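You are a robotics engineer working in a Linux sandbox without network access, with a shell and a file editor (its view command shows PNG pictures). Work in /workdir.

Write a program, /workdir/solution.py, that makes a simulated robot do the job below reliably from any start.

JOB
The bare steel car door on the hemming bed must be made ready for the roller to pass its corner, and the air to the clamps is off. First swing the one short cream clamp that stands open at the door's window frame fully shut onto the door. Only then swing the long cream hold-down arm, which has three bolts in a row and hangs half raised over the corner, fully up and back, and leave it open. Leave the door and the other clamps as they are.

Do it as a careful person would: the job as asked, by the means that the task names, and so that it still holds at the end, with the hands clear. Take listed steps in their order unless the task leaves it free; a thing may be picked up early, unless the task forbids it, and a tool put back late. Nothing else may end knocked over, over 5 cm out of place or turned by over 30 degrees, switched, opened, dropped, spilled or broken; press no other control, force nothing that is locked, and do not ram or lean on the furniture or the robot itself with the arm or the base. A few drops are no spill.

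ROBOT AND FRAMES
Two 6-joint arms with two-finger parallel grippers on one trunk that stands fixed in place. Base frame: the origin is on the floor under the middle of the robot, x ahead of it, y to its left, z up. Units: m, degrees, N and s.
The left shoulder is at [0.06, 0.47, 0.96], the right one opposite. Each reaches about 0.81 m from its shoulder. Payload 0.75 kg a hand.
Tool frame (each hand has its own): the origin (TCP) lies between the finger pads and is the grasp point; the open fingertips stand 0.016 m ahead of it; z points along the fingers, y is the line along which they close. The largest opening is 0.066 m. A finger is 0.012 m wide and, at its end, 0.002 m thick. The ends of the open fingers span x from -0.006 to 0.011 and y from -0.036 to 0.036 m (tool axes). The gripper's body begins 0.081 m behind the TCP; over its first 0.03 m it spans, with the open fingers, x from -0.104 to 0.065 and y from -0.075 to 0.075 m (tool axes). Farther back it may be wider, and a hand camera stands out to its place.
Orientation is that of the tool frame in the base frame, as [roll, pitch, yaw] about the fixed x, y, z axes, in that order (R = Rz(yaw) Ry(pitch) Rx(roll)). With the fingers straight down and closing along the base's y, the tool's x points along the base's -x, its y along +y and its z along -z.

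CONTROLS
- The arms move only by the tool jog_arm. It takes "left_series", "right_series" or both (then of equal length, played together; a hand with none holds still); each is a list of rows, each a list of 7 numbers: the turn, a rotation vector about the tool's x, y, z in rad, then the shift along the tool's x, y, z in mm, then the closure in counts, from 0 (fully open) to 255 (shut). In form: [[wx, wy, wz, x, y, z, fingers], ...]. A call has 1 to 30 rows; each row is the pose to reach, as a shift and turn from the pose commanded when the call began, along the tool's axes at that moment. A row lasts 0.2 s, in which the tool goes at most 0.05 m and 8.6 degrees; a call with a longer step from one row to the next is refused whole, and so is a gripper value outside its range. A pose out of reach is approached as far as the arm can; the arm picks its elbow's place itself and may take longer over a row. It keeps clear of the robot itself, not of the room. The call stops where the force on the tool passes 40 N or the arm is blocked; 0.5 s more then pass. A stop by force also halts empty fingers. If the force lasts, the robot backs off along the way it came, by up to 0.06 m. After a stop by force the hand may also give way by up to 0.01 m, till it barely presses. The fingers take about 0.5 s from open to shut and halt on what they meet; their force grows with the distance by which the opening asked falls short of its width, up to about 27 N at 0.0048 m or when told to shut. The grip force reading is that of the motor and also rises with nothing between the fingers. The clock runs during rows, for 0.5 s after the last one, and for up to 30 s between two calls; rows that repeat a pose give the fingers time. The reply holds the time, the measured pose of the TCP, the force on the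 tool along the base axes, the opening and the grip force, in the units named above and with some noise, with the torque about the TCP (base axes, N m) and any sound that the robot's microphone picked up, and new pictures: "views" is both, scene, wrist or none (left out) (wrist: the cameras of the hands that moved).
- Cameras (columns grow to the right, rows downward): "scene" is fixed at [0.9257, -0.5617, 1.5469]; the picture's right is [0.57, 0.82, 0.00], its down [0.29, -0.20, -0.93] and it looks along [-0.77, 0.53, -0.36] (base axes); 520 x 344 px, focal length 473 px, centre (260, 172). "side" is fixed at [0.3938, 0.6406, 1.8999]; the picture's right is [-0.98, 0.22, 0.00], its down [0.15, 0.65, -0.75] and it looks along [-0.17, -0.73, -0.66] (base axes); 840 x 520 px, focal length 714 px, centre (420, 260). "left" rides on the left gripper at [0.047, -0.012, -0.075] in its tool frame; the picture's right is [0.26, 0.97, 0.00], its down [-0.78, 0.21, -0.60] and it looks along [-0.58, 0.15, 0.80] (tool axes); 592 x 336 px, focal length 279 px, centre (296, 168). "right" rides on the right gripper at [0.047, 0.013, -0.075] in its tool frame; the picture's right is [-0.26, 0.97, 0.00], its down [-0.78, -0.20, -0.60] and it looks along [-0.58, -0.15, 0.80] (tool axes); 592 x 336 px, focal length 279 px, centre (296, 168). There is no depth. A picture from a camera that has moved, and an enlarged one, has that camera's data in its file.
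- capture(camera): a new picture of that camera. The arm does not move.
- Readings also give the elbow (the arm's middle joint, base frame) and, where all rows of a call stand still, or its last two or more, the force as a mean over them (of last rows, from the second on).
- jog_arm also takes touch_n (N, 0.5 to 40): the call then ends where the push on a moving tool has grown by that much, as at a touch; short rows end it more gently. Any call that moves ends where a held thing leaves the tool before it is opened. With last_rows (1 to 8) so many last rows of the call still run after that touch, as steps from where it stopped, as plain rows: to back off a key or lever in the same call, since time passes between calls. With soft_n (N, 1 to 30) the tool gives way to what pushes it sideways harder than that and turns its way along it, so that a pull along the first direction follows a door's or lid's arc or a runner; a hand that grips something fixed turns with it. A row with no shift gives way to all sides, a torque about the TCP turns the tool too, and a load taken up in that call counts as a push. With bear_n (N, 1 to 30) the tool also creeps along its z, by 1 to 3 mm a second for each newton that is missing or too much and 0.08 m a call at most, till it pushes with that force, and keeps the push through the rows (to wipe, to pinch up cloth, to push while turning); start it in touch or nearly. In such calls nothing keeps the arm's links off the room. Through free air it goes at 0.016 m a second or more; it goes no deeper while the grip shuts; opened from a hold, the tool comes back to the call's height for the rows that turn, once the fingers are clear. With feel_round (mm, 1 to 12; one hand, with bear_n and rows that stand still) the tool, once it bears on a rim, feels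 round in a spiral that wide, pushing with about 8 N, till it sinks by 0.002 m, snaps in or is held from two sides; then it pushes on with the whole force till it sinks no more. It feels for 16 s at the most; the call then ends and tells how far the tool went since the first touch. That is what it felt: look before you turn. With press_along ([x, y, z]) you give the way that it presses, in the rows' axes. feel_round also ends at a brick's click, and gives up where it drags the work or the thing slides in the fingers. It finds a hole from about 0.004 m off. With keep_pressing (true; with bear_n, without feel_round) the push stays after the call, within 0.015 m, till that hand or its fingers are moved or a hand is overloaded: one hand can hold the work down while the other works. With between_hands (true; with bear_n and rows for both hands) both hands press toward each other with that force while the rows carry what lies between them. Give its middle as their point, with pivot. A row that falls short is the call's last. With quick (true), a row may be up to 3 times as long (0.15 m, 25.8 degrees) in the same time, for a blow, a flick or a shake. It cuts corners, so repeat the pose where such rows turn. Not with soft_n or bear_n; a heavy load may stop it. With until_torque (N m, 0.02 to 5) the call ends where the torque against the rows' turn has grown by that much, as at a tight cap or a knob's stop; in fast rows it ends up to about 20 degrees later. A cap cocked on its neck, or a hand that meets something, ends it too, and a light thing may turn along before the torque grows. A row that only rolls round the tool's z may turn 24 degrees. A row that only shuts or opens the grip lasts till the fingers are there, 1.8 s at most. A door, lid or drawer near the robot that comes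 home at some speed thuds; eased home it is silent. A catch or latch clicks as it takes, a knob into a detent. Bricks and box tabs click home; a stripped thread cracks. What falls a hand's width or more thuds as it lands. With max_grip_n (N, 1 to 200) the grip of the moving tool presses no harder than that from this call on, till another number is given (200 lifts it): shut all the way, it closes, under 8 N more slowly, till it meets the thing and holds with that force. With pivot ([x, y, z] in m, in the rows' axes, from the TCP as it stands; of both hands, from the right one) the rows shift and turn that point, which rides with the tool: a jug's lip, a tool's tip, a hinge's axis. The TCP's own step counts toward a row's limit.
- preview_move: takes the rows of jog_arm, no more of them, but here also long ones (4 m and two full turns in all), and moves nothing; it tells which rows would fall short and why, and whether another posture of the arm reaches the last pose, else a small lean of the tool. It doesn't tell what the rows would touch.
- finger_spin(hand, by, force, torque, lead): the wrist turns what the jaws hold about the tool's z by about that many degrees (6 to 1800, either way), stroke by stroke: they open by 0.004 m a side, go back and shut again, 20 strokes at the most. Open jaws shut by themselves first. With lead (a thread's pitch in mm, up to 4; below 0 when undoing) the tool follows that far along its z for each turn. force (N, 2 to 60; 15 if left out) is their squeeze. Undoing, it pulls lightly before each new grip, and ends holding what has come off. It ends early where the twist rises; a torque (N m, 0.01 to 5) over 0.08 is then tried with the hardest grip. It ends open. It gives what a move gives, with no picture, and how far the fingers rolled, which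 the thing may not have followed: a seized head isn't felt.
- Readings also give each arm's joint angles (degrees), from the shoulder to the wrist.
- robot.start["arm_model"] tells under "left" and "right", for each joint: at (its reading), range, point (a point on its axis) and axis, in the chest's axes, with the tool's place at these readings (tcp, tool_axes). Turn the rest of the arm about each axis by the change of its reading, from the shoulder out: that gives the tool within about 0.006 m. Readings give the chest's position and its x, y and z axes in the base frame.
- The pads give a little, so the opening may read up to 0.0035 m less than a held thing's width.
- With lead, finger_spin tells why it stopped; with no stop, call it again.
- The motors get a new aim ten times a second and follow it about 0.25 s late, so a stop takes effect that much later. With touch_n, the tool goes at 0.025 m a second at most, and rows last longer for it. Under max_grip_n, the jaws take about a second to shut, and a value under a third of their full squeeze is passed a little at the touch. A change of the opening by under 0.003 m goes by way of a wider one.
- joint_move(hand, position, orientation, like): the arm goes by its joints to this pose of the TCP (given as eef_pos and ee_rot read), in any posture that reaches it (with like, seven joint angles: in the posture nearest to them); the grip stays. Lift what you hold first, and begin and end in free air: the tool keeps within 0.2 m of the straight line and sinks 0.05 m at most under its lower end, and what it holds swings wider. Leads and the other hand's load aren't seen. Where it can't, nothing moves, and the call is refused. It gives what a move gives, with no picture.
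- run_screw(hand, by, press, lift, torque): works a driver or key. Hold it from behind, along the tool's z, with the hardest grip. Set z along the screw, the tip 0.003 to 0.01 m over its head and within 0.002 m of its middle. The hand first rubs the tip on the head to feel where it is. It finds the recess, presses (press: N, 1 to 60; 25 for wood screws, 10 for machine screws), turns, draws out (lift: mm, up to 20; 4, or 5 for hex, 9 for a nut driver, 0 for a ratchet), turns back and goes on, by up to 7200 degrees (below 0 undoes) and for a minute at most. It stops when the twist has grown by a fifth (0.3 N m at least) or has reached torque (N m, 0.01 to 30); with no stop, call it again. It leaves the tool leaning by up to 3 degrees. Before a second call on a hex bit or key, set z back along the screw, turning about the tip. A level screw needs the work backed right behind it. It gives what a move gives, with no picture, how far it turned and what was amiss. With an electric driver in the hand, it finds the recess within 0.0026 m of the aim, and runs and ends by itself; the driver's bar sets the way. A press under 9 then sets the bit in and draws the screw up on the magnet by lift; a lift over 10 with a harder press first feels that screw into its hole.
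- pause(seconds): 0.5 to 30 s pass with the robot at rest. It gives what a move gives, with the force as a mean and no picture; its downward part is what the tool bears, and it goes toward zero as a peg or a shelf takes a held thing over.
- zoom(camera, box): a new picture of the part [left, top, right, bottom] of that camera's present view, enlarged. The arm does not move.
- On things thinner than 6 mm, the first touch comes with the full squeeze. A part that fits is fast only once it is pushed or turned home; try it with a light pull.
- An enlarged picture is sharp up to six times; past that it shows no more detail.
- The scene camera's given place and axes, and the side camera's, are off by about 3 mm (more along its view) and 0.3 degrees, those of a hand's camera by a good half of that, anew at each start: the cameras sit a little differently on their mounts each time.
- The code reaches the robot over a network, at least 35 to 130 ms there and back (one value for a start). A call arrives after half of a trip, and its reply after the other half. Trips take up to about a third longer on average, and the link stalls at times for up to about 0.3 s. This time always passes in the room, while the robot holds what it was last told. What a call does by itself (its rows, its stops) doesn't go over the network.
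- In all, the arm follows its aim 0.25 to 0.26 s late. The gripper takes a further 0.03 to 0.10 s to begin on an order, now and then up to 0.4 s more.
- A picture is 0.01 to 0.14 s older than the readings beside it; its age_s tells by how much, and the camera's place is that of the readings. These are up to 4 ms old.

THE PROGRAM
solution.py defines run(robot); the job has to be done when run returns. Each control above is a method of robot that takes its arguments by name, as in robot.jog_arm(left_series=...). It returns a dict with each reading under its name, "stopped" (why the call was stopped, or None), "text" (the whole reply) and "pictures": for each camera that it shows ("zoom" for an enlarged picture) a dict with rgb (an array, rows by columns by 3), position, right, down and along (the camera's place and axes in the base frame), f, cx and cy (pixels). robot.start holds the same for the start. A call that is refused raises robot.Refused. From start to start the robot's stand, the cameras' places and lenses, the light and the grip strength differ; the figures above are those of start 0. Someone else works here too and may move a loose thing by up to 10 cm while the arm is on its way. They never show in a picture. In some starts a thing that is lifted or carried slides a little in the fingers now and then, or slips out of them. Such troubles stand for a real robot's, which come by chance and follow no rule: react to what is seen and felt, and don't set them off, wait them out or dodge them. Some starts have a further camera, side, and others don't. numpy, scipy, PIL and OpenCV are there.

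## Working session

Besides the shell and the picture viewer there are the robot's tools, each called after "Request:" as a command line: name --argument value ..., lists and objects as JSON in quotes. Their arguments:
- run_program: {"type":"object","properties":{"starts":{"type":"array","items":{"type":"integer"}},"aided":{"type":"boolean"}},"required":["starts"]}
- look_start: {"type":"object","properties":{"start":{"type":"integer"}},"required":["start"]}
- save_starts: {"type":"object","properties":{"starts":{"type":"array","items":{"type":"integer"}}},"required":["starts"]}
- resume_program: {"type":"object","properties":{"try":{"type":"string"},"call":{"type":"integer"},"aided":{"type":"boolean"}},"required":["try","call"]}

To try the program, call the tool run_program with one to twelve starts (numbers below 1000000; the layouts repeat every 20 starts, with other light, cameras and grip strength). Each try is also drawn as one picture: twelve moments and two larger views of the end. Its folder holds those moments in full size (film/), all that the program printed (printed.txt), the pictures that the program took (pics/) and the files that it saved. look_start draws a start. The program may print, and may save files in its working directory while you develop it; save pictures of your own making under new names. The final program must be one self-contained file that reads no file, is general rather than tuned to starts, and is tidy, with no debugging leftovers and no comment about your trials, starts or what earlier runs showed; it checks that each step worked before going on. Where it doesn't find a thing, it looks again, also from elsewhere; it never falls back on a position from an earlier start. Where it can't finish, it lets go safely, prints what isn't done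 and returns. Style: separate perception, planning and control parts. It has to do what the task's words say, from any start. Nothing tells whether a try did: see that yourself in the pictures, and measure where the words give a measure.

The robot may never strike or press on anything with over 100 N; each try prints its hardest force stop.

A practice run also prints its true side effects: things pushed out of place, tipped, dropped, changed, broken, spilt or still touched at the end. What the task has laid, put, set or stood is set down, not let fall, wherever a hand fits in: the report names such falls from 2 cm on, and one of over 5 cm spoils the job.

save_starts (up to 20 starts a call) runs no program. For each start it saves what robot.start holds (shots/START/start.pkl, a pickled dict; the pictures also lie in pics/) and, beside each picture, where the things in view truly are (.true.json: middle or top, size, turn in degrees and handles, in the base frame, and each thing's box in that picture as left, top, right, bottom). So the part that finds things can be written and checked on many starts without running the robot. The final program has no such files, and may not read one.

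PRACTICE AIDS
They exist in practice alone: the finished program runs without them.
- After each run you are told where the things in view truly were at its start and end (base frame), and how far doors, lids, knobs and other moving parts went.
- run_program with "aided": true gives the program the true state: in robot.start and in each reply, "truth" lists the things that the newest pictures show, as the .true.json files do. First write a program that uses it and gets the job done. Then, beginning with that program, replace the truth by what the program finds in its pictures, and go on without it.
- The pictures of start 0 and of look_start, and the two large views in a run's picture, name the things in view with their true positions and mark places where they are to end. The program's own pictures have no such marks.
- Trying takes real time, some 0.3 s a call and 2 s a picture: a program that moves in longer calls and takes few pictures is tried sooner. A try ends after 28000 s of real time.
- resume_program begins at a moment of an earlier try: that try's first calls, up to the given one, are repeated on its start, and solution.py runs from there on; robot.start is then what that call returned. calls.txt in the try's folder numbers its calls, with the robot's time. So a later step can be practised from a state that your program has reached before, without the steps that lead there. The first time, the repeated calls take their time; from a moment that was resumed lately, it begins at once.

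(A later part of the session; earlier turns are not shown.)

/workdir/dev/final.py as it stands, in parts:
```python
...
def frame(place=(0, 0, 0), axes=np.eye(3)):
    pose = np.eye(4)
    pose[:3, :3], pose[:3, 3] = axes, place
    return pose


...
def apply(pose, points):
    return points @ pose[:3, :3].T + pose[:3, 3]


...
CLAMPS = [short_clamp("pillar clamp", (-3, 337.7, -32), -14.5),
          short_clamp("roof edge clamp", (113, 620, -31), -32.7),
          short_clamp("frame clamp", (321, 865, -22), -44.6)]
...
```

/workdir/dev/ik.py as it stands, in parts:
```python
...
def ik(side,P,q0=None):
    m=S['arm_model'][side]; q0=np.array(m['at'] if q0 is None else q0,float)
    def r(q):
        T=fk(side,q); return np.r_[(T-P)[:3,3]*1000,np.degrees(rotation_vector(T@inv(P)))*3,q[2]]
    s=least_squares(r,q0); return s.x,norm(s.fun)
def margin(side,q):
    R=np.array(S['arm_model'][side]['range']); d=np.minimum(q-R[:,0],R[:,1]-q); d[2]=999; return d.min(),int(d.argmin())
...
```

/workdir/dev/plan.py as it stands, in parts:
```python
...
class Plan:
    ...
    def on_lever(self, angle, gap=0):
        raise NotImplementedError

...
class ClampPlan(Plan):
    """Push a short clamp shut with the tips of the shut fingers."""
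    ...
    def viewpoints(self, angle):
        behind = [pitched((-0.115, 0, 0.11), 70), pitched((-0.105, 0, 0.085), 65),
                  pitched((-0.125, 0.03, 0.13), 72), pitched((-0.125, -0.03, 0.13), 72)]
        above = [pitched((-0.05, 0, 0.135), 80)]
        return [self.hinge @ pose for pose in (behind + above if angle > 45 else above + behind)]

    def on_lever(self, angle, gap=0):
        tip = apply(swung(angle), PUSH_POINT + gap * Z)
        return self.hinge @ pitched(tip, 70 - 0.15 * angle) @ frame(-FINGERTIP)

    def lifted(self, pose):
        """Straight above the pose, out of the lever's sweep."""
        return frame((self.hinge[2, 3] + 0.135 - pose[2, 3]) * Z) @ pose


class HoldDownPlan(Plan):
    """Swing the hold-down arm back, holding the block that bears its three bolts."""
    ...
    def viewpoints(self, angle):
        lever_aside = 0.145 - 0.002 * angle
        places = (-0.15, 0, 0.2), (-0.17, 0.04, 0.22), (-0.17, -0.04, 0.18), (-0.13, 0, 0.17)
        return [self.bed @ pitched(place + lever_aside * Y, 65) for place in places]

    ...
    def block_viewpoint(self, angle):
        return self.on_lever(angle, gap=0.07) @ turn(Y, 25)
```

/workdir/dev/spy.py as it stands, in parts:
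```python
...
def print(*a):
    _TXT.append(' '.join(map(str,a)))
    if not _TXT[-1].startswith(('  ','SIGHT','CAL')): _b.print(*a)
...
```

```bash
cd /workdir/runs; for s in 0 1 2; do echo == $s; cat 012_start$s/trace.txt | cut -c1-260; echo; done
```

```text
== 0
  r follow<_follow2<move         n8  t  2.2 at [ 188.9 -356.8 1236.6] err [-1.1  3.2 -3.4] [-0.9  0.1  0.2] F 7 [ 3.7  1.3 -5.2] w65.9 
  l follow<_follow2<move         n12 t  5.2 at [ 189.7  297.4 1233.8] err [-0.3 -2.6 -6.2] [1.5 0.4 0.3] F 8 [ 1.8  1.4 -7.5] w65.7 
SIGHT long h hand ang 55.4 true 56.0 m 0.66 ev 284 OK hinge [ 338.5 -274.9  999.2] moved [1.6 0.6 1.6] [-2.7 -0.4  0.6] 3.0s
SIGHT pillar hand ang 100.2 true 100.0 m 0.33 ev 97 NO hinge [296.4  57.5 948.8] moved [-0.6 -0.8 -2.6] [-0.2  0.1  0.4] 1.4s
  l follow<_follow2<move         n10 t 38.3 at [ 185.5   88.5 1132.1] err [-0.6  2.2 -3.1] [ 0.5 -0.3  0.1] F 19 [ -0.4  16.2 -10.2] w65.7 
  l follow<_follow2<move         n4  t 39.7 at [ 181.6   84.1 1071.5] err [ 0.4 -2.9 -8.7] [ 1.6 -0.2  0.3] F 16 [  2.6 -14.2   7.8] w65.7 
SIGHT pillar hand ang 20.7 true 100.0 m 0.50 ev 88 NO hinge [324.1  47.7 979.2] moved [ 29.  -23.5   9. ] [-3.8 -4.5 -5.7] 1.8s
  l follow<_follow2<move         n3  t 43.9 at [ 191.4   82.5 1045.1] err [  0.3  -3.1 -10.1] [ 1.8  0.  -0.1] F 16 [  1.8 -14.9   5.9] w65.7 
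SIGHT pillar hand ang 24.8 true 100.0 m 0.44 ev 75 NO hinge [327.2  48.6 975.3] moved [ 32.1 -22.6   5.1] [-3.3 -3.5 -4. ] 1.9s
  l follow<_follow2<move         n4  t 48.4 at [ 175.   114.8 1085.4] err [ -0.4  -3.3 -14.8] [ 2.6 -0.3 -0.1] F 8 [ 0.1 -1.8 -8. ] w65.7 
  l follow<_follow2<move         n3  t 49.6 at [ 175.4  117.2 1097.3] err [ -0.4  -3.6 -14.8] [ 2.6 -0.3 -0.1] F 9 [-0.2 -2.1 -8.9] w65.7 
SIGHT pillar hand ang 5.3 true 100.0 m 0.55 ev 74 OK hinge [301.3  53.7 995.6] moved [  6.2 -17.5  25.4] [-0.5 -3.8 -4.5] 1.5s
CAL left [ -3.7   6.9 -16.6] [-1.3  4.  -4.1]
  l follow<_follow2<move         n14 t 55.7 at [ 220.8  465.9 1187.1] err [-3.4 -0.2  0.2] [ 0.1 -0.7  0.2] F 15 [ -6.8  -2.2 -13.6] w65.7 
  l follow<_follow2<move         n8  t 57.9 at [ 284.9  410.3 1163.2] err [ 1.8  1.2 -1.4] [0.4 0.5 0.3] F 13 [8.7 1.7 9.4] w65.7 
  l follow<_follow2<move         n4  t 59.4 at [ 279.9  411.  1109. ] err [ 1.2 -0.3 -0.6] [0.4 0.5 0.2] F 13 [ 9.1 -3.5  9.2] w65.7 
SIGHT roof e hand ang 4.3 true None m 0.53 ev 88 OK hinge [367.5 380.1 968.2] moved [-17.3  33.2 -28. ] [8.  3.1 3.9] 1.7s
CAL left [10.8 -0.5 -0.8] [ 5.  -3.  -2.8]
  l follow<_follow2<move         n9  t 64.6 at [ 207.5  472.9 1171.5] err [-2.3 -0.5  0.4] [-0.2 -0.7 -0.4] F 14 [ -6.9  -1.3 -12. ] w65.7 
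  l follow<_follow2<move         n14 t 68.2 at [ 459.   702.8 1156.8] err [-0.3 -0.3 -1. ] [-0.4  0.3  0.4] F 29 [-18.8 -14.  -16.4] w65.7 
  l follow<_follow2<move         n4  t 69.7 at [ 459.6  708.9 1088.6] err [  4.3   2.7 -14.2] [-1.5  1.4  0. ] F 26 [19.7 14.3 10.3] w65.7 
SIGHT frame  hand ang -5.5 true None m 0.60 ev 72 OK hinge [541.6 622.7 961.9] moved [ -4.9 -20.5 -13. ] [-1.1  1.8 -6.9] 1.6s
CAL left [ 2.3  8.1 10.3] [ 1.3 -2.9 -9. ]
  l follow<_follow2<move         n14 t 75.9 at [ 221.3  465.  1159.3] err [ 3.1  0.2 -0.8] [-0.1 -0.2 -0. ] F 13 [9.4 1.3 9.5] w65.7 
Not done: shutting the open clamp and swinging the hold-down arm back (no short clamp within reach stands open).

== 1
  r follow<_follow2<move         n8  t  2.2 at [ 191.1 -356.9 1234. ] err [ 1.1  3.1 -6. ] [-1.   0.1 -0. ] F 8 [ 3.8  0.5 -7.3] w65.9 
  l follow<_follow2<move         n12 t  5.2 at [ 189.2  299.4 1235.7] err [-0.8 -0.6 -4.3] [ 1.   0.1 -0.2] F 10 [ 0.3  3.3 -9.8] w65.8 
SIGHT long h hand ang 57.1 true 56.0 m 0.63 ev 239 OK hinge [ 393.5 -227.8 1002.9] moved [-3.5 -4.8  4.2] [0.7 1.2 0.1] 3.0s
SIGHT pillar hand ang 72.2 true 100.0 m 0.00 ev -inf NO hinge [398.  102.1 986.8] moved [-8.8 -7.8 11.9] [ 0.5 -0.2  0.3] 0.8s
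SIGHT frame  hand ang 70.6 true None m 0.00 ev -inf NO hinge [763.3 603.7 893.5] moved [  6.3 -16.6 -90.6] [-0.9  6.4 -2.1] 0.7s
  l follow<_follow2<move         n10 t 38.5 at [ 306.   139.  1134.9] err [-1.2 -0.6 -3.6] [ 0.8  0.1 -0.3] F 17 [-7.  12.2 -9.8] w65.8 
  l follow<_follow2<move         n4  t 40.0 at [ 305.2  138.5 1072.3] err [  2.8  -2.5 -11.2] [ 1.7  0.6 -0.2] F 18 [  9.7 -14.3   6.2] w65.8 
SIGHT pillar hand ang 99.8 true 100.0 m 0.65 ev 128 OK hinge [401.4 112.  969.7] moved [-10.7   5.2  -3.8] [ 3.1 -0.7 -0.6] 1.5s
CAL left [11.7 -0.7  3.4] [ 2.8 -0.2 -1.5]
FAULT lateral miss
  l follow<_follow2<move         n5  t 44.1 at [ 322.1  106.8 1050.7] err [ 0.3 -0.1  2.8] [0.3 0.1 0.2] F 7 [ 1.3 -1.9  6.1] w65.8 
  l grip<push_clamp<push_clamp   n3  t 47.3 at [ 321.6  105.9 1048. ] err [-0.2 -1.   0.1] [ 0.4 -0.   0.2] F 3 [0.4 1.1 3. ] w0.0 
  l follow<_follow2<move         n5  t 48.9 at [ 338.   103.4 1047.5] err [-2.6  2.4 -3.8] [0.7 0.  0.3] F 15 [-7.6 11.8 -4.9] w0.0 
  l follow<_follow2<move         n3  t 50.1 at [ 341.4  101.3 1050.1] err [-1.2  2.2 -4.3] [0.6 0.  0.1] F 15 [-6.8 12.4 -5.8] w0.0 
  l follow<_follow2<swing        n12 t 53.0 at [ 392.2   82.1 1062.7] err [-2.6 -0.6 -2.2] [ 0.4 -0.3 -0.2] F 19 [-10.7  13.9  -7.4] w0.0 
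      angle 70.0 off [ 0.1 -2.6  0.9]
  l follow<_follow2<swing        n10 t 55.8 at [ 430.3   74.1 1049.1] err [-1.8  1.1 -3.5] [ 0.6 -0.1 -0.2] F 23 [-13.   16.5  -8.5] w0.0 
      angle 40.0 off [ 0.   1.1 -0.1]
  l follow<_follow2<swing        n10 t 58.4 at [ 456.4   64.  1019.5] err [-1.5 -0.1 -3.9] [ 0.9 -0.1 -0.1] F 24 [-15.3  17.1  -6.8] w0.0 
      angle 9.8 off [ 0.5 -0.7  0.4]
  l follow<_follow2<swing        n2  t 59.4 at [ 459.8   63.8 1013.3] err [-1.5  0.3 -2.8] [ 0.8 -0.   0. ] F 23 [-14.5  16.3  -5.8] w0.0 
      angle 4.8 off [1.  0.1 0.3]
  l follow<_follow2<swing        n1  t 60.3 at [ 462.1   63.5 1009.6] err [-0.6  0.5 -2.8] [ 0.9 -0.2  0. ] F 26 [-16.8  18.7  -7.5] w0.0 
      angle 1.6 off [1.7 0.5 0.6]
  l follow<_follow2<swing        n1  t 61.1 at [ 463.7   62.7 1005.3] err [-0.   0.4 -3.3] [ 0.8 -0.1  0.1] F 28 [-16.8  20.   -8.7] w0.0 
      angle -1.8 off [2.1 0.2 0.7]
  l follow<_follow2<swing        n1  t 61.9 at [ 463.6   62.6 1001.9] err [-1.1  0.7 -2.8] [0.9 0.1 0.2] F 28 [-17.8  20.3  -7.3] w0.0 
      angle -4.2 off [1.2 0.1 0.4]
  l follow<_follow2<swing        n1  t 62.7 at [464.3  62.5 998.9] err [-1.2  0.9 -1.9] [ 0.9 -0.2  0.2] F 21 [-13.5  15.3  -3.2] w0.0 
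      angle -6.4 off [1.3 0.2 0.3]
  l follow<_follow2<swing        n1  t 63.5 at [465.3  61.8 994.8] err [-0.7  0.6 -2.1] [ 0.7 -0.1  0.2] F 18 [-12.5  12.6  -2.5] w0.0 
      angle -9.4 off [ 1.8 -0.2  0.2]
  l follow<_follow2<swing        n1  t 64.3 at [465.9  60.6 989.7] err [-0.6 -0.6 -3.2] [ 0.9  0.1 -0. ] F 28 [-17.8  19.9  -7.7] w0.0 
      angle -13.2 off [ 2.2 -1.1  0.1]
  l follow<_follow2<swing        n1  t 65.1 at [467.7  61.  989.7] err [ 0.8 -0.9  0.7] [ 0.6 -0.4  0.1] F 9 [ 4.3 -5.4  5.7] w0.0 
      angle -13.4 off [ 3.7 -0.2  0.4]
  l follow<_follow2<swing        n1  t 65.9 at [467.8  61.6 985.8] err [ 0.8 -0.4  0.8] [ 0.5 -0.4  0.2] F 8 [ 3.5 -3.9  6.3] w0.0 
      angle -16.0 off [ 3.5  0.4 -0. ]
  l follow<_follow2<swing        n1  t 66.8 at [467.3  60.9 983.1] err [ 0.6 -0.9  2.1] [ 0.2 -0.5  0.1] F 8 [ 2.5 -4.5  6. ] w0.0 
      angle -18.0 off [ 3.2 -0.4 -0.1]
  l follow<_follow2<swing        n1  t 67.6 at [467.2  60.8 978.1] err [ 0.8 -1.4  1. ] [ 0.5 -0.5  0.1] F 4 [-0.9 -0.1  4.4] w0.0 
      angle -21.6 off [ 3.3 -0.5 -0.3]
  l follow<_follow2<swing        n1  t 68.5 at [466.   61.7 973.3] err [ 0.1 -1.1  0.1] [ 0.4 -0.4  0. ] F 8 [ 2.6 -4.7  5.7] w0.0 
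      angle -25.2 off [ 2.4 -0.  -0.3]
  l follow<_follow2<swing        n1  t 69.3 at [465.5  62.2 969.1] err [ 0.3 -0.8 -0.2] [ 0.5 -0.3  0.1] F 9 [ 4.5 -5.4  6. ] w0.0 
      angle -28.2 off [ 2.4  0.3 -0.6]
  l follow<_follow2<swing        n1  t 70.1 at [464.7  62.8 965.9] err [ 0.5 -0.4  0.4] [ 0.4 -0.3  0.2] F 8 [ 2.8 -4.8  6. ] w0.0 
      angle -30.0 off [ 1.9  0.6 -1.4]
  l follow<_follow2<move         n12 t 71.9 at [ 465.4   61.8 1047.5] err [ -1.8  -0.6 -60.6] [ 0.1 -0.  -0.1] F 13 [-8.6  8.8 -2.8] w0.0 
Trouble at the pillar clamp: the left hand fell 0.058 m short of its goal.
  l follow<_follow2<move         n9  t 73.3 at [ 436.5   75.4 1040.7] err [153.  -43.4 -39.3] [2.  2.9 0.2] F 26 [-15.7  18.8  -9. ] w0.0 stopped in row 4 (left hand): the force on the tool passed its limit at 58 N (the readings are from after the stop); the c
  l follow<_follow2<move         n8  t 74.4 at [ 425.6   82.7 1038.6] err [142.1 -36.1 -41.4] [ 2.2  1.7 -0.1] F 23 [-12.9  17.   -8.9] w0.0 stopped in row 3 (left hand): the force on the tool passed its limit at 41 N (the readings are from after the stop); th
  l follow<_follow2<move         n8  t 75.5 at [ 419.2   92.2 1048.8] err [135.7 -26.6 -31.2] [ 1.1 -1.4  0.3] F 19 [-10.9  14.5  -6. ] w0.0 stopped in row 3 (left hand): the force on the tool passed its limit at 56 N (the readings are from after the stop); th
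  l follow<_follow2<move         n7  t 76.5 at [ 419.    94.5 1051.4] err [135.5 -24.3 -28.6] [ 0.3 -3.6  0.1] F 9 [ 6.  -2.5 -6.3] w0.0 stopped in row 3 (left hand): the force on the tool passed its limit at 53 N (the readings are from after the stop); the co
  l follow<_follow2<move         n17 t 77.5 at [ 417.6  104.6 1057.6] err [ 216.2 -343.8  -96.8] [ -3.  -23.7 -16.4] F 19 [-10.2  14.1  -7.7] w0.0 stopped in row 3 (left hand): the force on the tool passed its limit at 56 N (the readings are from after the sto
  l follow<_follow2<move         n16 t 78.5 at [ 416.8  122.8 1065.4] err [ 215.4 -325.6  -89. ] [ -3.5 -24.1 -13.9] F 12 [-6.3  9.5 -4.4] w2.6 stopped in row 3 (left hand): the force on the tool passed its limit at 40 N (the readings are from after the stop);
  l follow<_follow2<move         n16 t 79.6 at [ 415.   129.9 1068.3] err [ 213.6 -318.5  -86.1] [ -4.3 -24.3 -12.6] F 8 [-4.4  6.  -3.8] w0.3 stopped in row 3 (left hand): the force on the tool passed its limit at 40 N (the readings are from after the stop); 
  l follow<_follow2<move         n16 t 83.3 at [ 205.5  448.9 1152.7] err [ 4.1  0.5 -1.7] [-0.7 -0.6 -0.4] F 12 [ 7.6 -3.1  8.3] w0.3 
Not done: shutting the open clamp and swinging the hold-down arm back (the left hand fell 0.141 m short of its goal).

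== 2
  r follow<_follow2<move         n8  t  2.2 at [ 190.4 -358.  1235.2] err [ 0.4  2.  -4.8] [-1.   0.2 -0. ] F 6 [ 4.1  0.9 -4.9] w66.0 
  l follow<_follow2<move         n12 t  5.2 at [ 188.7  298.1 1235.2] err [-1.3 -1.9 -4.8] [ 1.4  0.1 -0.1] F 9 [ 0.8  2.3 -8.9] w65.8 
SIGHT long h hand ang 55.0 true 56.0 m 0.65 ev 272 OK hinge [ 367.3 -257.6  994.6] moved [ 1.7 -0.7  2.8] [-2.8 -0.2 -0.1] 3.6s
SIGHT pillar hand ang 99.9 true 100.0 m 0.58 ev 77 OK hinge [379.8  73.7 943. ] moved [-2.7 -4.1 -3.2] [-0.5 -0.   0.4] 1.2s
SIGHT roof e hand ang 106.7 true None m 0.09 ev 5 NO hinge [496.6 318.2 848.6] moved [-16.9 -35.  -85.5] [-5.7  2.4  0.1] 0.9s
SIGHT frame  hand ang 70.6 true None m 0.00 ev -inf NO hinge [737.1 565.8 840. ] moved [  2.8 -21.1 -92.4] [-1.1  6.4 -2.4] 0.7s
  l follow<_follow2<move         n10 t 40.4 at [ 273.7  127.  1128.1] err [-2.9  2.3 -4.1] [ 0.9 -0.2 -0.1] F 19 [-5.5 14.8 -9.7] w65.8 
  l follow<_follow2<move         n4  t 41.8 at [ 272.5  123.  1068.1] err [ 0.6 -3.2 -9.1] [ 1.4  0.1 -0.1] F 17 [  7.2 -13.9   7. ] w65.8 
SIGHT pillar hand ang 106.0 true 100.0 m 0.70 ev 142 OK hinge [336.5 113.7 962.5] moved [-45.   22.2  -4.7] [0.8 9.5 2.8] 1.6s
CAL left [ 29.1 -17.3  -7.4] [-1.1 -9.3  3.2]
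FAULT lateral miss
  l follow<_follow2<move         n4  t 45.8 at [ 266.2  109.3 1033.5] err [ -1.2  -1.2 -11.3] [1.9 0.1 0. ] F 18 [  6.2 -15.8   4.6] w65.8 
  l grip<push_clamp<push_clamp   n3  t 48.8 at [ 266.   109.6 1033.4] err [ -1.4  -0.9 -11.4] [1.9 0.1 0. ] F 14 [  4.1 -12.8   2.5] w0.0 
  l follow<_follow2<move         n5  t 50.4 at [ 282.4  105.8 1046.5] err [-3.4  1.1 -3.8] [ 0.6 -0.3 -0. ] F 18 [-5.7 14.5 -8.1] w0.0 
  l follow<_follow2<move         n3  t 51.5 at [ 285.6  104.8 1049.3] err [-2.9  0.9 -4.1] [ 0.6 -0.3 -0. ] F 15 [-5.8 12.  -7.7] w0.0 
  l follow<_follow2<swing        n12 t 54.5 at [ 337.2   87.6 1066.5] err [-2.  -0.2 -3. ] [ 0.3 -0.2 -0.3] F 20 [-10.   15.5  -8.8] w0.0 
      angle 75.6 off [ 0.  -0.8  0. ]
  l follow<_follow2<swing        n10 t 57.0 at [ 375.3   77.3 1058.6] err [-1.9  0.9 -2.6] [ 0.8 -0.4 -0.2] F 24 [-12.5  17.4 -10. ] w0.0 
      angle 46.2 off [0.3 0.9 0.6]
  l follow<_follow2<swing        n10 t 59.6 at [ 405.1   66.7 1031.1] err [-0.8  0.1 -3.9] [ 0.9 -0.3 -0.2] F 26 [-14.8  19.2  -8.5] w0.0 
      angle 15.6 off [ 1.1 -0.2  0.6]
  l follow<_follow2<swing        n4  t 61.0 at [ 411.1   64.2 1017.7] err [-2.2 -0.3 -3.2] [ 0.8  0.  -0.1] F 23 [-14.6  16.2  -7.2] w0.0 
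      angle 4.6 off [ 0.6 -0.8  0.3]
  l follow<_follow2<swing        n1  t 61.8 at [ 412.5   64.1 1014.7] err [-2.3 -0.5 -2.5] [ 0.8 -0.1 -0.1] F 21 [-13.2  14.5  -6.9] w0.0 
      angle 2.2 off [ 0.8 -0.5  0.4]
  l follow<_follow2<swing        n1  t 62.6 at [ 414.5   65.4 1010.7] err [-1.6  0.9 -2.7] [ 0.8 -0.2 -0.1] F 14 [-9.2 11.  -2.1] w0.0 
      angle -0.8 off [1.1 1.4 0.2]
  l follow<_follow2<swing        n1  t 63.4 at [ 414.7   64.6 1005.1] err [-2.1  1.3 -4.4] [ 1.  -0.1 -0.1] F 27 [-16.6  19.5  -7.6] w0.0 
      angle -5.0 off [0.1 0.7 0.1]
  l follow<_follow2<swing        n1  t 64.2 at [ 415.4   64.6 1002.3] err [-2.1  2.  -3.3] [ 0.7  0.1 -0. ] F 27 [-16.6  19.   -9.1] w0.0 
      angle -7.2 off [0.2 0.9 0.2]
  l follow<_follow2<swing        n1  t 65.0 at [416.7  63.8 998.1] err [-1.2  2.  -3.6] [ 0.6  0.1 -0. ] F 29 [-18.4  20.5  -9.8] w0.0 
      angle -10.4 off [1.  0.5 0.2]
  l follow<_follow2<swing        n1  t 65.8 at [417.2  62.3 993.6] err [-1.   1.  -4.1] [ 0.7  0.1 -0. ] F 29 [-18.3  20.6  -8.5] w0.0 
      angle -13.8 off [ 1.5 -0.8  0.2]
  l follow<_follow2<swing        n1  t 66.5 at [418.4  62.7 990.3] err [-0.2  0.9 -3.5] [ 0.8 -0.  -0. ] F 27 [-16.7  19.6  -8.4] w0.0 
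      angle -16.2 off [ 2.3 -0.   0.1]
  l follow<_follow2<swing        n1  t 67.3 at [418.3  62.1 986.7] err [-0.3  0.3 -3.1] [ 0.7 -0.1 -0. ] F 29 [-17.9  21.   -8.4] w0.0 
      angle -18.8 off [ 2.4 -0.6  0. ]
  l follow<_follow2<swing        n1  t 68.1 at [418.2  61.2 985.9] err [-0.4 -1.   0.1] [ 0.5 -0.4 -0. ] F 6 [ 0.2 -2.1  5.2] w0.0 
      angle -19.4 off [ 2.6 -1.5  0. ]
  l follow<_follow2<swing        n1  t 68.9 at [418.9  62.4 982.9] err [ 0.4 -1.   1. ] [ 0.4 -0.3  0. ] F 10 [ 4.6 -4.5  7.2] w0.0 
      angle -21.4 off [ 3.1 -0.2 -0.3]
  l follow<_follow2<swing        n1  t 69.7 at [418.1  63.1 976.7] err [ 0.1 -0.5 -1.3] [ 0.4 -0.5 -0.1] F 11 [ 4.8 -7.1  7.2] w0.0 
      angle -26.0 off [ 2.7  0.3 -0.4]
  l follow<_follow2<swing        n1  t 70.5 at [417.4  62.9 975.5] err [ 0.2 -0.8  1.4] [ 0.  -0.4 -0. ] F 9 [ 3.4 -5.2  6.4] w0.0 
      angle -27.0 off [ 2.3 -0.1 -0.3]
  l follow<_follow2<swing        n1  t 71.4 at [416.9  63.7 969.7] err [ 0.6 -0.4 -0.6] [ 0.4 -0.3  0. ] F 6 [-4.   4.3  1.7] w0.0 
      angle -30.0 off [ 2.4  0.5 -2.2]
  l follow<_follow2<move         n12 t 73.6 at [ 418.2   64.3 1065.1] err [ -1.5   1.1 -47.6] [0.5 0.1 0.3] F 12 [-6.6  9.8 -3. ] w0.0 
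Trouble at the pillar clamp: the left hand fell 0.045 m short of its goal.
  l follow<_follow2<move         n9  t 75.5 at [ 337.2   91.7 1066.9] err [101.7 -28.9 -17.7] [1.3 0.8 0.2] F 20 [-8.6 15.4 -9.1] w0.0 stopped in row 6 (left hand): the force on the tool passed its limit at 43 N (the readings are from after the stop); the comm
  l follow<_follow2<move         n6  t 76.5 at [ 336.8   95.5 1070. ] err [101.3 -25.1 -14.6] [ 0.5 -1.2  0.7] F 18 [-8.2 13.7 -9. ] w0.0 stopped in row 3 (left hand): the force on the tool passed its limit at 47 N (the readings are from after the stop); the c
  l follow<_follow2<move         n16 t 77.5 at [ 337.7   98.2 1070.6] err [ 153.6 -365.9  -94.4] [ -4.2 -21.8 -16.3] F 8 [-0.8  0.8 -8.2] w0.0 stopped in row 3 (left hand): the force on the tool passed its limit at 46 N (the readings are from after the stop); 
  l follow<_follow2<move         n16 t 78.5 at [ 336.6   99.5 1072.9] err [ 152.5 -364.6  -92.1] [ -5.2 -22.8 -17. ] F 10 [ -0.1   1.3 -10. ] w0.0 stopped in row 3 (left hand): the force on the tool passed its limit at 61 N (the readings are from after the sto
Not done: shutting the open clamp and swinging the hold-down arm back (the left hand fell 0.406 m short of its goal).
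```

View /workdir/runs/012_start2/film.png

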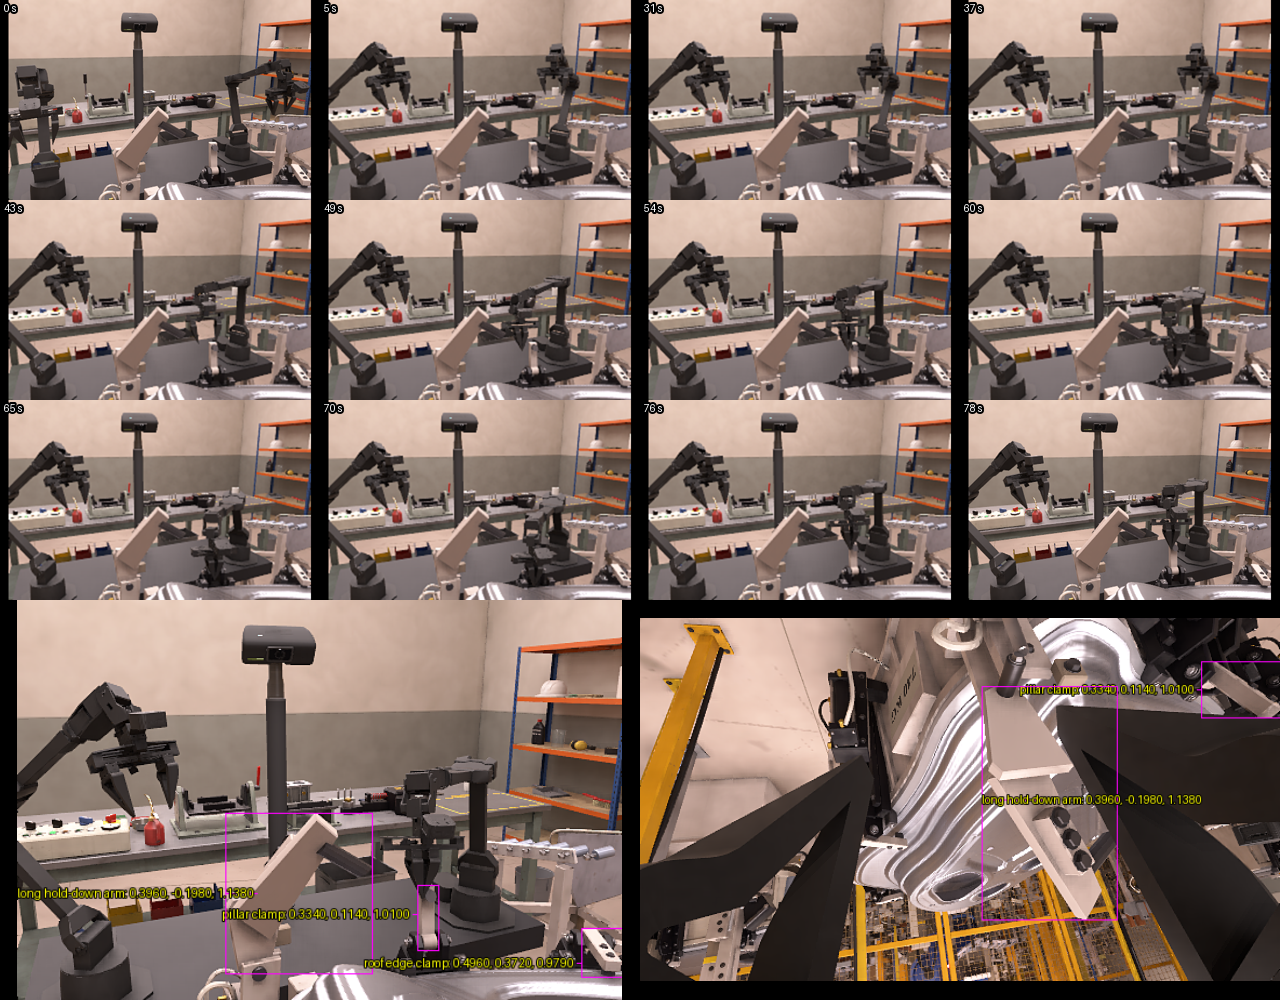

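```bash
cd /workdir/dev; tail -n 14 ../runs/012_start1/calls.txt | cut -c1-300; cat > ik3.py <<'E'
from ik import *
def wr(side,P):
    sh=np.array([0.06,0.47 if side=='left' else -0.47,0.96]); w=apply(P,np.array([0,0,-0.1997])); return norm(w-sh)*1000
print('max',(np.hypot(0.0431,0.3028)+np.hypot(0.2845,0.0953))*1000)
for b in [(0.35,-0.277),(0.4,-0.227),(0.35,-0.227),(0.4,-0.277),(0.42,-0.2)]:
    bed=frame((*b,1.004)); c=ClampPlan(CLAMPS[0],bed); p=HoldDownPlan(bed)
    print(b)
    def show(n,side,P):
        q,e=ik(side,P); print('   %-18s wrist %.0f  e%.0f margin %.0f j%d'%(n,wr(side,P),e,*margin(side,q)),q)
    show('cgate','left',c.gate)
    for a in (100,50,0,-15): show(f'on {a}','left',c.on_lever(a))
    show('gap0','left',c.on_lever(0,0.035))
    show('lifted','left',c.lifted(c.on_lever(0)))
    show('lifted-15','left',c.lifted(c.on_lever(-15)))
    show('above','left',c.viewpoints(0)[0])
    for a in (35,56,75,95):
        show(f'blockview {a}','right',p.block_viewpoint(a)); show(f'gap70 {a}','right',p.on_lever(a,0.07)); show(f'on {a}','right',p.on_lever(a))
E
OMP_NUM_THREADS=1 python3 ik3.py
```

```text
31 67.6 s jog_arm
32 68.5 s jog_arm
33 69.3 s jog_arm
34 70.1 s jog_arm
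35 71.9 s jog_arm
36 71.9 s preview_move
37 73.3 s jog_arm
38 74.4 s jog_arm
39 75.5 s jog_arm
40 76.5 s jog_arm
41 77.5 s jog_arm
42 78.5 s jog_arm
43 79.6 s jog_arm
44 83.3 s jog_arm
max 605.8892377191338
(0.35, -0.277)
   cgate              wrist 528  e0 margin 33 j5 [ 72.6   6.1  -0.   69.9 -16.9  93.   55.5]
   on 100             wrist 472  e0 margin 60 j5 [ 69.7   7.2  -0.   88.7 -31.   65.9  63.5]
   on 50              wrist 529  e0 margin 51 j1 [ 60.4  18.6   0.   69.7 -20.3  73.   48.6]
   on 0               wrist 555  e0 margin 40 j1 [ 54.8  30.1  -0.   58.6 -13.1  76.2  41.7]
   on -15             wrist 555  e0 margin 38 j1 [ 54.   32.2   0.   58.3 -11.5  75.9  40.9]
   gap0               wrist 571  e0 margin 39 j1 [ 54.8  30.9  -0.   50.5 -12.8  83.3  40. ]
   lifted             wrist 603  e0 margin 20 j3 [ 54.8  39.8   0.   21.8 -13.1 102.6  35.6]
   lifted-15          wrist 612  e4 margin 9 j3 [ 54.   45.2  -0.   11.2 -11.8 108.4  34.1]
   above              wrist 557  e0 margin 28 j5 [62.2 17.9  0.  57.3 -7.4 98.  46.1]
   blockview 35       wrist 574  e0 margin 8 j5 [ 72.5  25.9   0.   48.4 -66.7 118.4  26.8]
   gap70 35           wrist 495  e0 margin 30 j5 [ 77.1   9.8   0.   81.5 -76.5  96.4  41.2]
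   on 35              wrist 484  e0 margin 40 j5 [ 67.6   9.5  -0.   85.  -76.9  86.3  42.1]
   blockview 56       wrist 539  e0 margin 18 j5 [ 66.9   4.2  -0.   65.4 -53.  108.2  39.3]
   gap70 56           wrist 461  e0 margin 37 j5 [ 73.2  -8.1   0.   92.  -70.4  89.1  52.6]
   on 56              wrist 452  e0 margin 49 j5 [ 61.5  -6.4  -0.   94.7 -69.6  76.7  52.6]
   blockview 75       wrist 495  e0 margin 32 j5 [ 56.  -15.2   0.   81.5 -39.5  94.1  44.5]
   gap70 75           wrist 419  e0 margin 48 j5 [ 65.5 -25.2   0.  103.7 -63.5  78.3  61.5]
   on 75              wrist 412  e0 margin 63 j5 [ 51.2 -20.8  -0.  105.5 -61.   62.9  60.2]
   blockview 95       wrist 440  e0 margin 52 j5 [ 29.  -32.5   0.   98.2 -13.6  74.4  34. ]
   gap70 95           wrist 364  e0 margin 61 j3 [ 45.6 -42.6   0.  117.3 -48.3  57.5  62.9]
   on 95              wrist 361  e0 margin 60 j3 [ 31.6 -33.5   0.  117.9 -43.4  40.9  59.3]
(0.4, -0.227)
   cgate              wrist 509  e0 margin 37 j5 [ 62.4   0.5  -0.   76.9 -14.7  88.9  46.4]
   on 100             wrist 453  e0 margin 66 j5 [ 59.8   2.6   0.   94.5 -28.1  59.8  54.6]
   on 50              wrist 517  e0 margin 54 j1 [ 51.4  15.7   0.   73.9 -17.3  68.7  40.1]
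   on 0               wrist 548  e0 margin 42 j1 [ 46.7  28.4  -0.   61.5 -10.9  73.4  33.7]
   on -15             wrist 550  e0 margin 39 j1 [46.  30.7 -0.  60.9 -9.5 73.4 33. ]
   gap0               wrist 564  e0 margin 41 j1 [ 46.7  28.9   0.   53.8 -10.6  80.3  32.4]
   lifted             wrist 597  e0 margin 28 j3 [ 46.7  35.2   0.   30.4 -10.6  97.2  29.2]
   lifted-15          wrist 606  e0 margin 9 j3 [ 46.   45.   -0.   11.2  -9.6 108.2  27.2]
   above              wrist 545  e0 margin 31 j5 [53.  14.2 -0.  62.8 -6.2 95.1 37.4]
   blockview 35       wrist 628  e15 margin 9 j5 [ 69.7  47.4   0.   11.2 -74.6 117.5   8.8]
   gap70 35           wrist 547  e0 margin 33 j5 [ 72.6  23.    0.   62.  -76.9  93.4  34. ]
   on 35              wrist 541  e0 margin 41 j5 [ 64.3  23.3  -0.   64.6 -76.4  84.7  34.9]
   blockview 56       wrist 586  e0 margin 16 j5 [ 63.4  21.2   0.   40.7 -54.4 110.2  30.7]
   gap70 56           wrist 507  e0 margin 41 j5 [ 68.1   4.3   0.   77.6 -69.6  85.1  48.9]
   on 56              wrist 503  e0 margin 51 j5 [ 58.6   6.8  -0.   78.8 -68.5  74.9  49. ]
   blockview 75       wrist 534  e0 margin 33 j5 [ 53.6  -1.8  -0.   67.4 -38.6  93.3  42.3]
   gap70 75           wrist 458  e0 margin 53 j5 [ 60.6 -12.8  -0.   93.  -62.5  73.2  60.8]
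   on 75              wrist 458  e0 margin 65 j5 [ 49.8  -7.6   0.   93.  -60.9  61.4  60.1]
   blockview 95       wrist 469  e0 margin 54 j5 [ 33.8 -20.5  -0.   89.7 -17.1  72.2  39.4]
   gap70 95           wrist 395  e0 margin 68 j3 [ 45.4 -29.3  -0.  109.8 -51.2  53.6  68.1]
   on 95              wrist 401  e0 margin 70 j3 [ 35.3 -20.3   0.  108.3 -49.7  41.1  67.3]
(0.35, -0.227)
   cgate              wrist 495  e0 margin 36 j5 [ 70.   -3.5   0.   81.6 -16.3  90.2  53.7]
   on 100             wrist 434  e0 margin 63 j5 [ 66.9  -1.5   0.   99.6 -30.8  62.5  62.1]
   on 50              wrist 493  e0 margin 58 j5 [ 56.9   9.7  -0.   82.4 -19.6  68.1  46.5]
   on 0               wrist 519  e0 margin 49 j1 [ 51.2  20.9  -0.   73.3 -12.5  70.   39.3]
   on -15             wrist 519  e0 margin 47 j1 [ 50.4  23.1   0.   73.2 -11.   69.5  38.4]
   gap0               wrist 536  e0 margin 49 j1 [ 51.2  20.8   0.   66.8 -12.1  76.4  37.8]
   lifted             wrist 570  e0 margin 36 j5 [ 51.2  23.4  -0.   50.6 -11.8  89.8  35. ]
   lifted-15          wrist 579  e0 margin 32 j5 [ 50.4  26.3  -0.   45.4 -10.3  93.8  33.8]
   above              wrist 524  e0 margin 33 j5 [58.8  8.   0.  71.5 -6.9 93.3 43.4]
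   blockview 35       wrist 614  e6 margin 2 j5 [ 74.5  46.8   0.   11.2 -76.8 123.8   9.2]
   gap70 35           wrist 536  e0 margin 27 j5 [ 78.5  20.1  -0.   66.5 -77.   98.8  37. ]
   on 35              wrist 524  e0 margin 36 j5 [ 70.   19.   -0.   71.3 -76.7  89.6  38.6]
   blockview 56       wrist 571  e0 margin 13 j5 [ 69.7  15.3  -0.   50.  -54.9 112.8  37.1]
   gap70 56           wrist 495  e0 margin 34 j5 [ 75.5   1.2  -0.   81.5 -70.6  91.7  52.1]
   on 56              wrist 485  e0 margin 45 j5 [ 65.2   2.1  -0.   84.8 -69.7  80.6  52.6]
   blockview 75       wrist 519  e0 margin 29 j5 [ 61.4  -7.1  -0.   73.4 -41.3  97.4  48.3]
   gap70 75           wrist 445  e0 margin 44 j5 [ 70.  -16.7  -0.   96.7 -64.9  81.6  64.8]
   on 75              wrist 438  e0 margin 58 j5 [ 57.4 -13.2  -0.   98.7 -63.2  68.   64.2]
   blockview 95       wrist 451  e0 margin 50 j5 [ 42.2 -27.5  -0.   94.9 -22.   76.4  46.4]
   gap70 95           wrist 380  e0 margin 62 j5 [ 57.5 -35.2   0.  113.5 -56.6  64.5  74.2]
   on 95              wrist 378  e0 margin 64 j3 [ 43.1 -27.7  -0.  114.  -53.6  48.2  72.3]
(0.4, -0.277)
   cgate              wrist 541  e0 margin 34 j5 [ 65.7  10.   -0.   64.6 -15.4  92.5  48.8]
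   on 100             wrist 489  e0 margin 59 j1 [ 63.2  11.   -0.   83.5 -28.7  63.8  56.6]
   on 50              wrist 552  e0 margin 45 j1 [ 55.2  24.8   0.   60.  -18.2  74.5  42.3]
   on 0               wrist 582  e0 margin 31 j1 [ 50.4  39.   -0.   43.1 -11.7  81.6  35.9]
   on -15             wrist 584  e0 margin 29 j1 [ 49.7  41.4  -0.   42.1 -10.2  82.   35.3]
   gap0               wrist 598  e0 margin 28 j1 [ 50.4  42.4  -0.   30.2 -11.5  91.1  33.9]
   lifted             wrist 629  e15 margin 9 j3 [ 50.4  46.3  -0.   11.2 -12.  101.9  30.9]
   lifted-15          wrist 638  e21 margin 9 j3 [ 49.8  46.4  -0.   11.2 -10.6 102.2  30.7]
   above              wrist 578  e0 margin 25 j5 [ 56.7  24.9  -0.   46.2  -6.8 101.3  40.4]
   blockview 35       wrist 589  e0 margin 11 j5 [ 67.   31.7   0.   38.6 -67.9 115.   20.4]
   gap70 35           wrist 507  e0 margin 36 j5 [ 70.5  12.6  -0.   77.6 -76.7  90.2  38.6]
   on 35              wrist 503  e0 margin 45 j5 [ 61.4  13.8   0.   79.  -77.   80.7  39. ]
   blockview 56       wrist 554  e0 margin 22 j5 [ 60.1   9.2   0.   58.7 -52.1 104.1  33.9]
   gap70 56           wrist 474  e0 margin 44 j5 [ 64.9  -4.7  -0.   88.3 -69.2  81.5  49.4]
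   on 56              wrist 472  e0 margin 56 j5 [ 54.3  -1.4  -0.   89.  -68.4  70.2  49.3]
   blockview 75       wrist 512  e0 margin 37 j5 [ 47.6  -9.4  -0.   75.8 -36.3  89.3  38.5]
   gap70 75           wrist 432  e0 margin 57 j5 [ 54.8 -20.6   0.  100.1 -60.3  68.6  57.2]
   on 75              wrist 433  e0 margin 70 j5 [ 43.2 -14.4   0.   99.8 -58.3  55.7  56.3]
   blockview 95       wrist 458  e0 margin 55 j5 [ 22.3 -24.7  -0.   92.9  -9.3  70.6  28.2]
   gap70 95           wrist 380  e0 margin 64 j3 [ 33.4 -35.3  -0.  113.6 -40.8  46.6  55.4]
   on 95              wrist 386  e0 margin 66 j3 [ 24.9 -25.1  -0.  112.1 -38.7  34.5  54.1]
(0.42, -0.2)
   cgate              wrist 500  e0 margin 39 j5 [ 57.3  -2.1  -0.   80.1 -13.4  87.2  41.7]
   on 100             wrist 443  e0 margin 69 j5 [ 54.8   0.4   0.   97.3 -26.2  57.2  49.7]
   on 50              wrist 511  e0 margin 56 j1 [ 47.1  14.1   0.   76.2 -15.7  66.9  35.9]
   on 0               wrist 544  e0 margin 43 j1 [42.8 27.2 -0.  63.4 -9.8 72.  29.9]
   on -15             wrist 546  e0 margin 40 j1 [42.2 29.6 -0.  62.7 -8.5 72.1 29.2]
   gap0               wrist 560  e0 margin 42 j1 [42.8 27.6  0.  56.  -9.5 78.8 28.7]
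   lifted             wrist 593  e0 margin 31 j5 [42.8 32.9  0.  34.5 -9.3 94.8 26. ]
   lifted-15          wrist 603  e0 margin 21 j3 [ 42.2  39.1   0.   22.6  -8.3 102.4  24.7]
   above              wrist 539  e0 margin 32 j5 [48.5 12.3  0.  65.5 -5.6 93.9 33.2]
   blockview 35       wrist 656  e35 margin 9 j3 [ 69.4  48.7   0.   11.2 -73.7 112.1  10.2]
   gap70 35           wrist 575  e0 margin 33 j5 [ 71.3  31.6   0.   48.  -77.1  93.4  28.4]
   on 35              wrist 570  e0 margin 38 j1 [ 63.6  31.9  -0.   50.6 -75.9  85.3  29.5]
   blockview 56       wrist 611  e3 margin 9 j3 [ 62.8  37.9  -0.   11.2 -58.9 116.   18.8]
   gap70 56           wrist 532  e0 margin 41 j5 [ 66.9  11.2  -0.   68.4 -69.1  84.8  46.3]
   on 56              wrist 530  e0 margin 50 j5 [ 58.2  13.8  -0.   69.1 -67.8  75.5  46.3]
   blockview 75       wrist 555  e0 margin 31 j5 [ 53.6   5.5  -0.   58.3 -38.7  94.8  41.2]
   gap70 75           wrist 479  e0 margin 53 j5 [ 59.8  -6.5  -0.   86.6 -62.2  72.6  60.3]
   on 75              wrist 482  e0 margin 64 j5 [ 50.2  -1.2   0.   85.8 -60.6  62.1  59.6]
   blockview 95       wrist 486  e0 margin 54 j5 [ 36.3 -14.7   0.   84.6 -18.7  72.3  42. ]
   gap70 95           wrist 413  e0 margin 73 j5 [ 46.5 -23.1   0.  105.3 -52.9  53.5  70.6]
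   on 95              wrist 422  e0 margin 75 j3 [ 37.4 -14.2   0.  102.9 -51.8  42.3  70.1]
```

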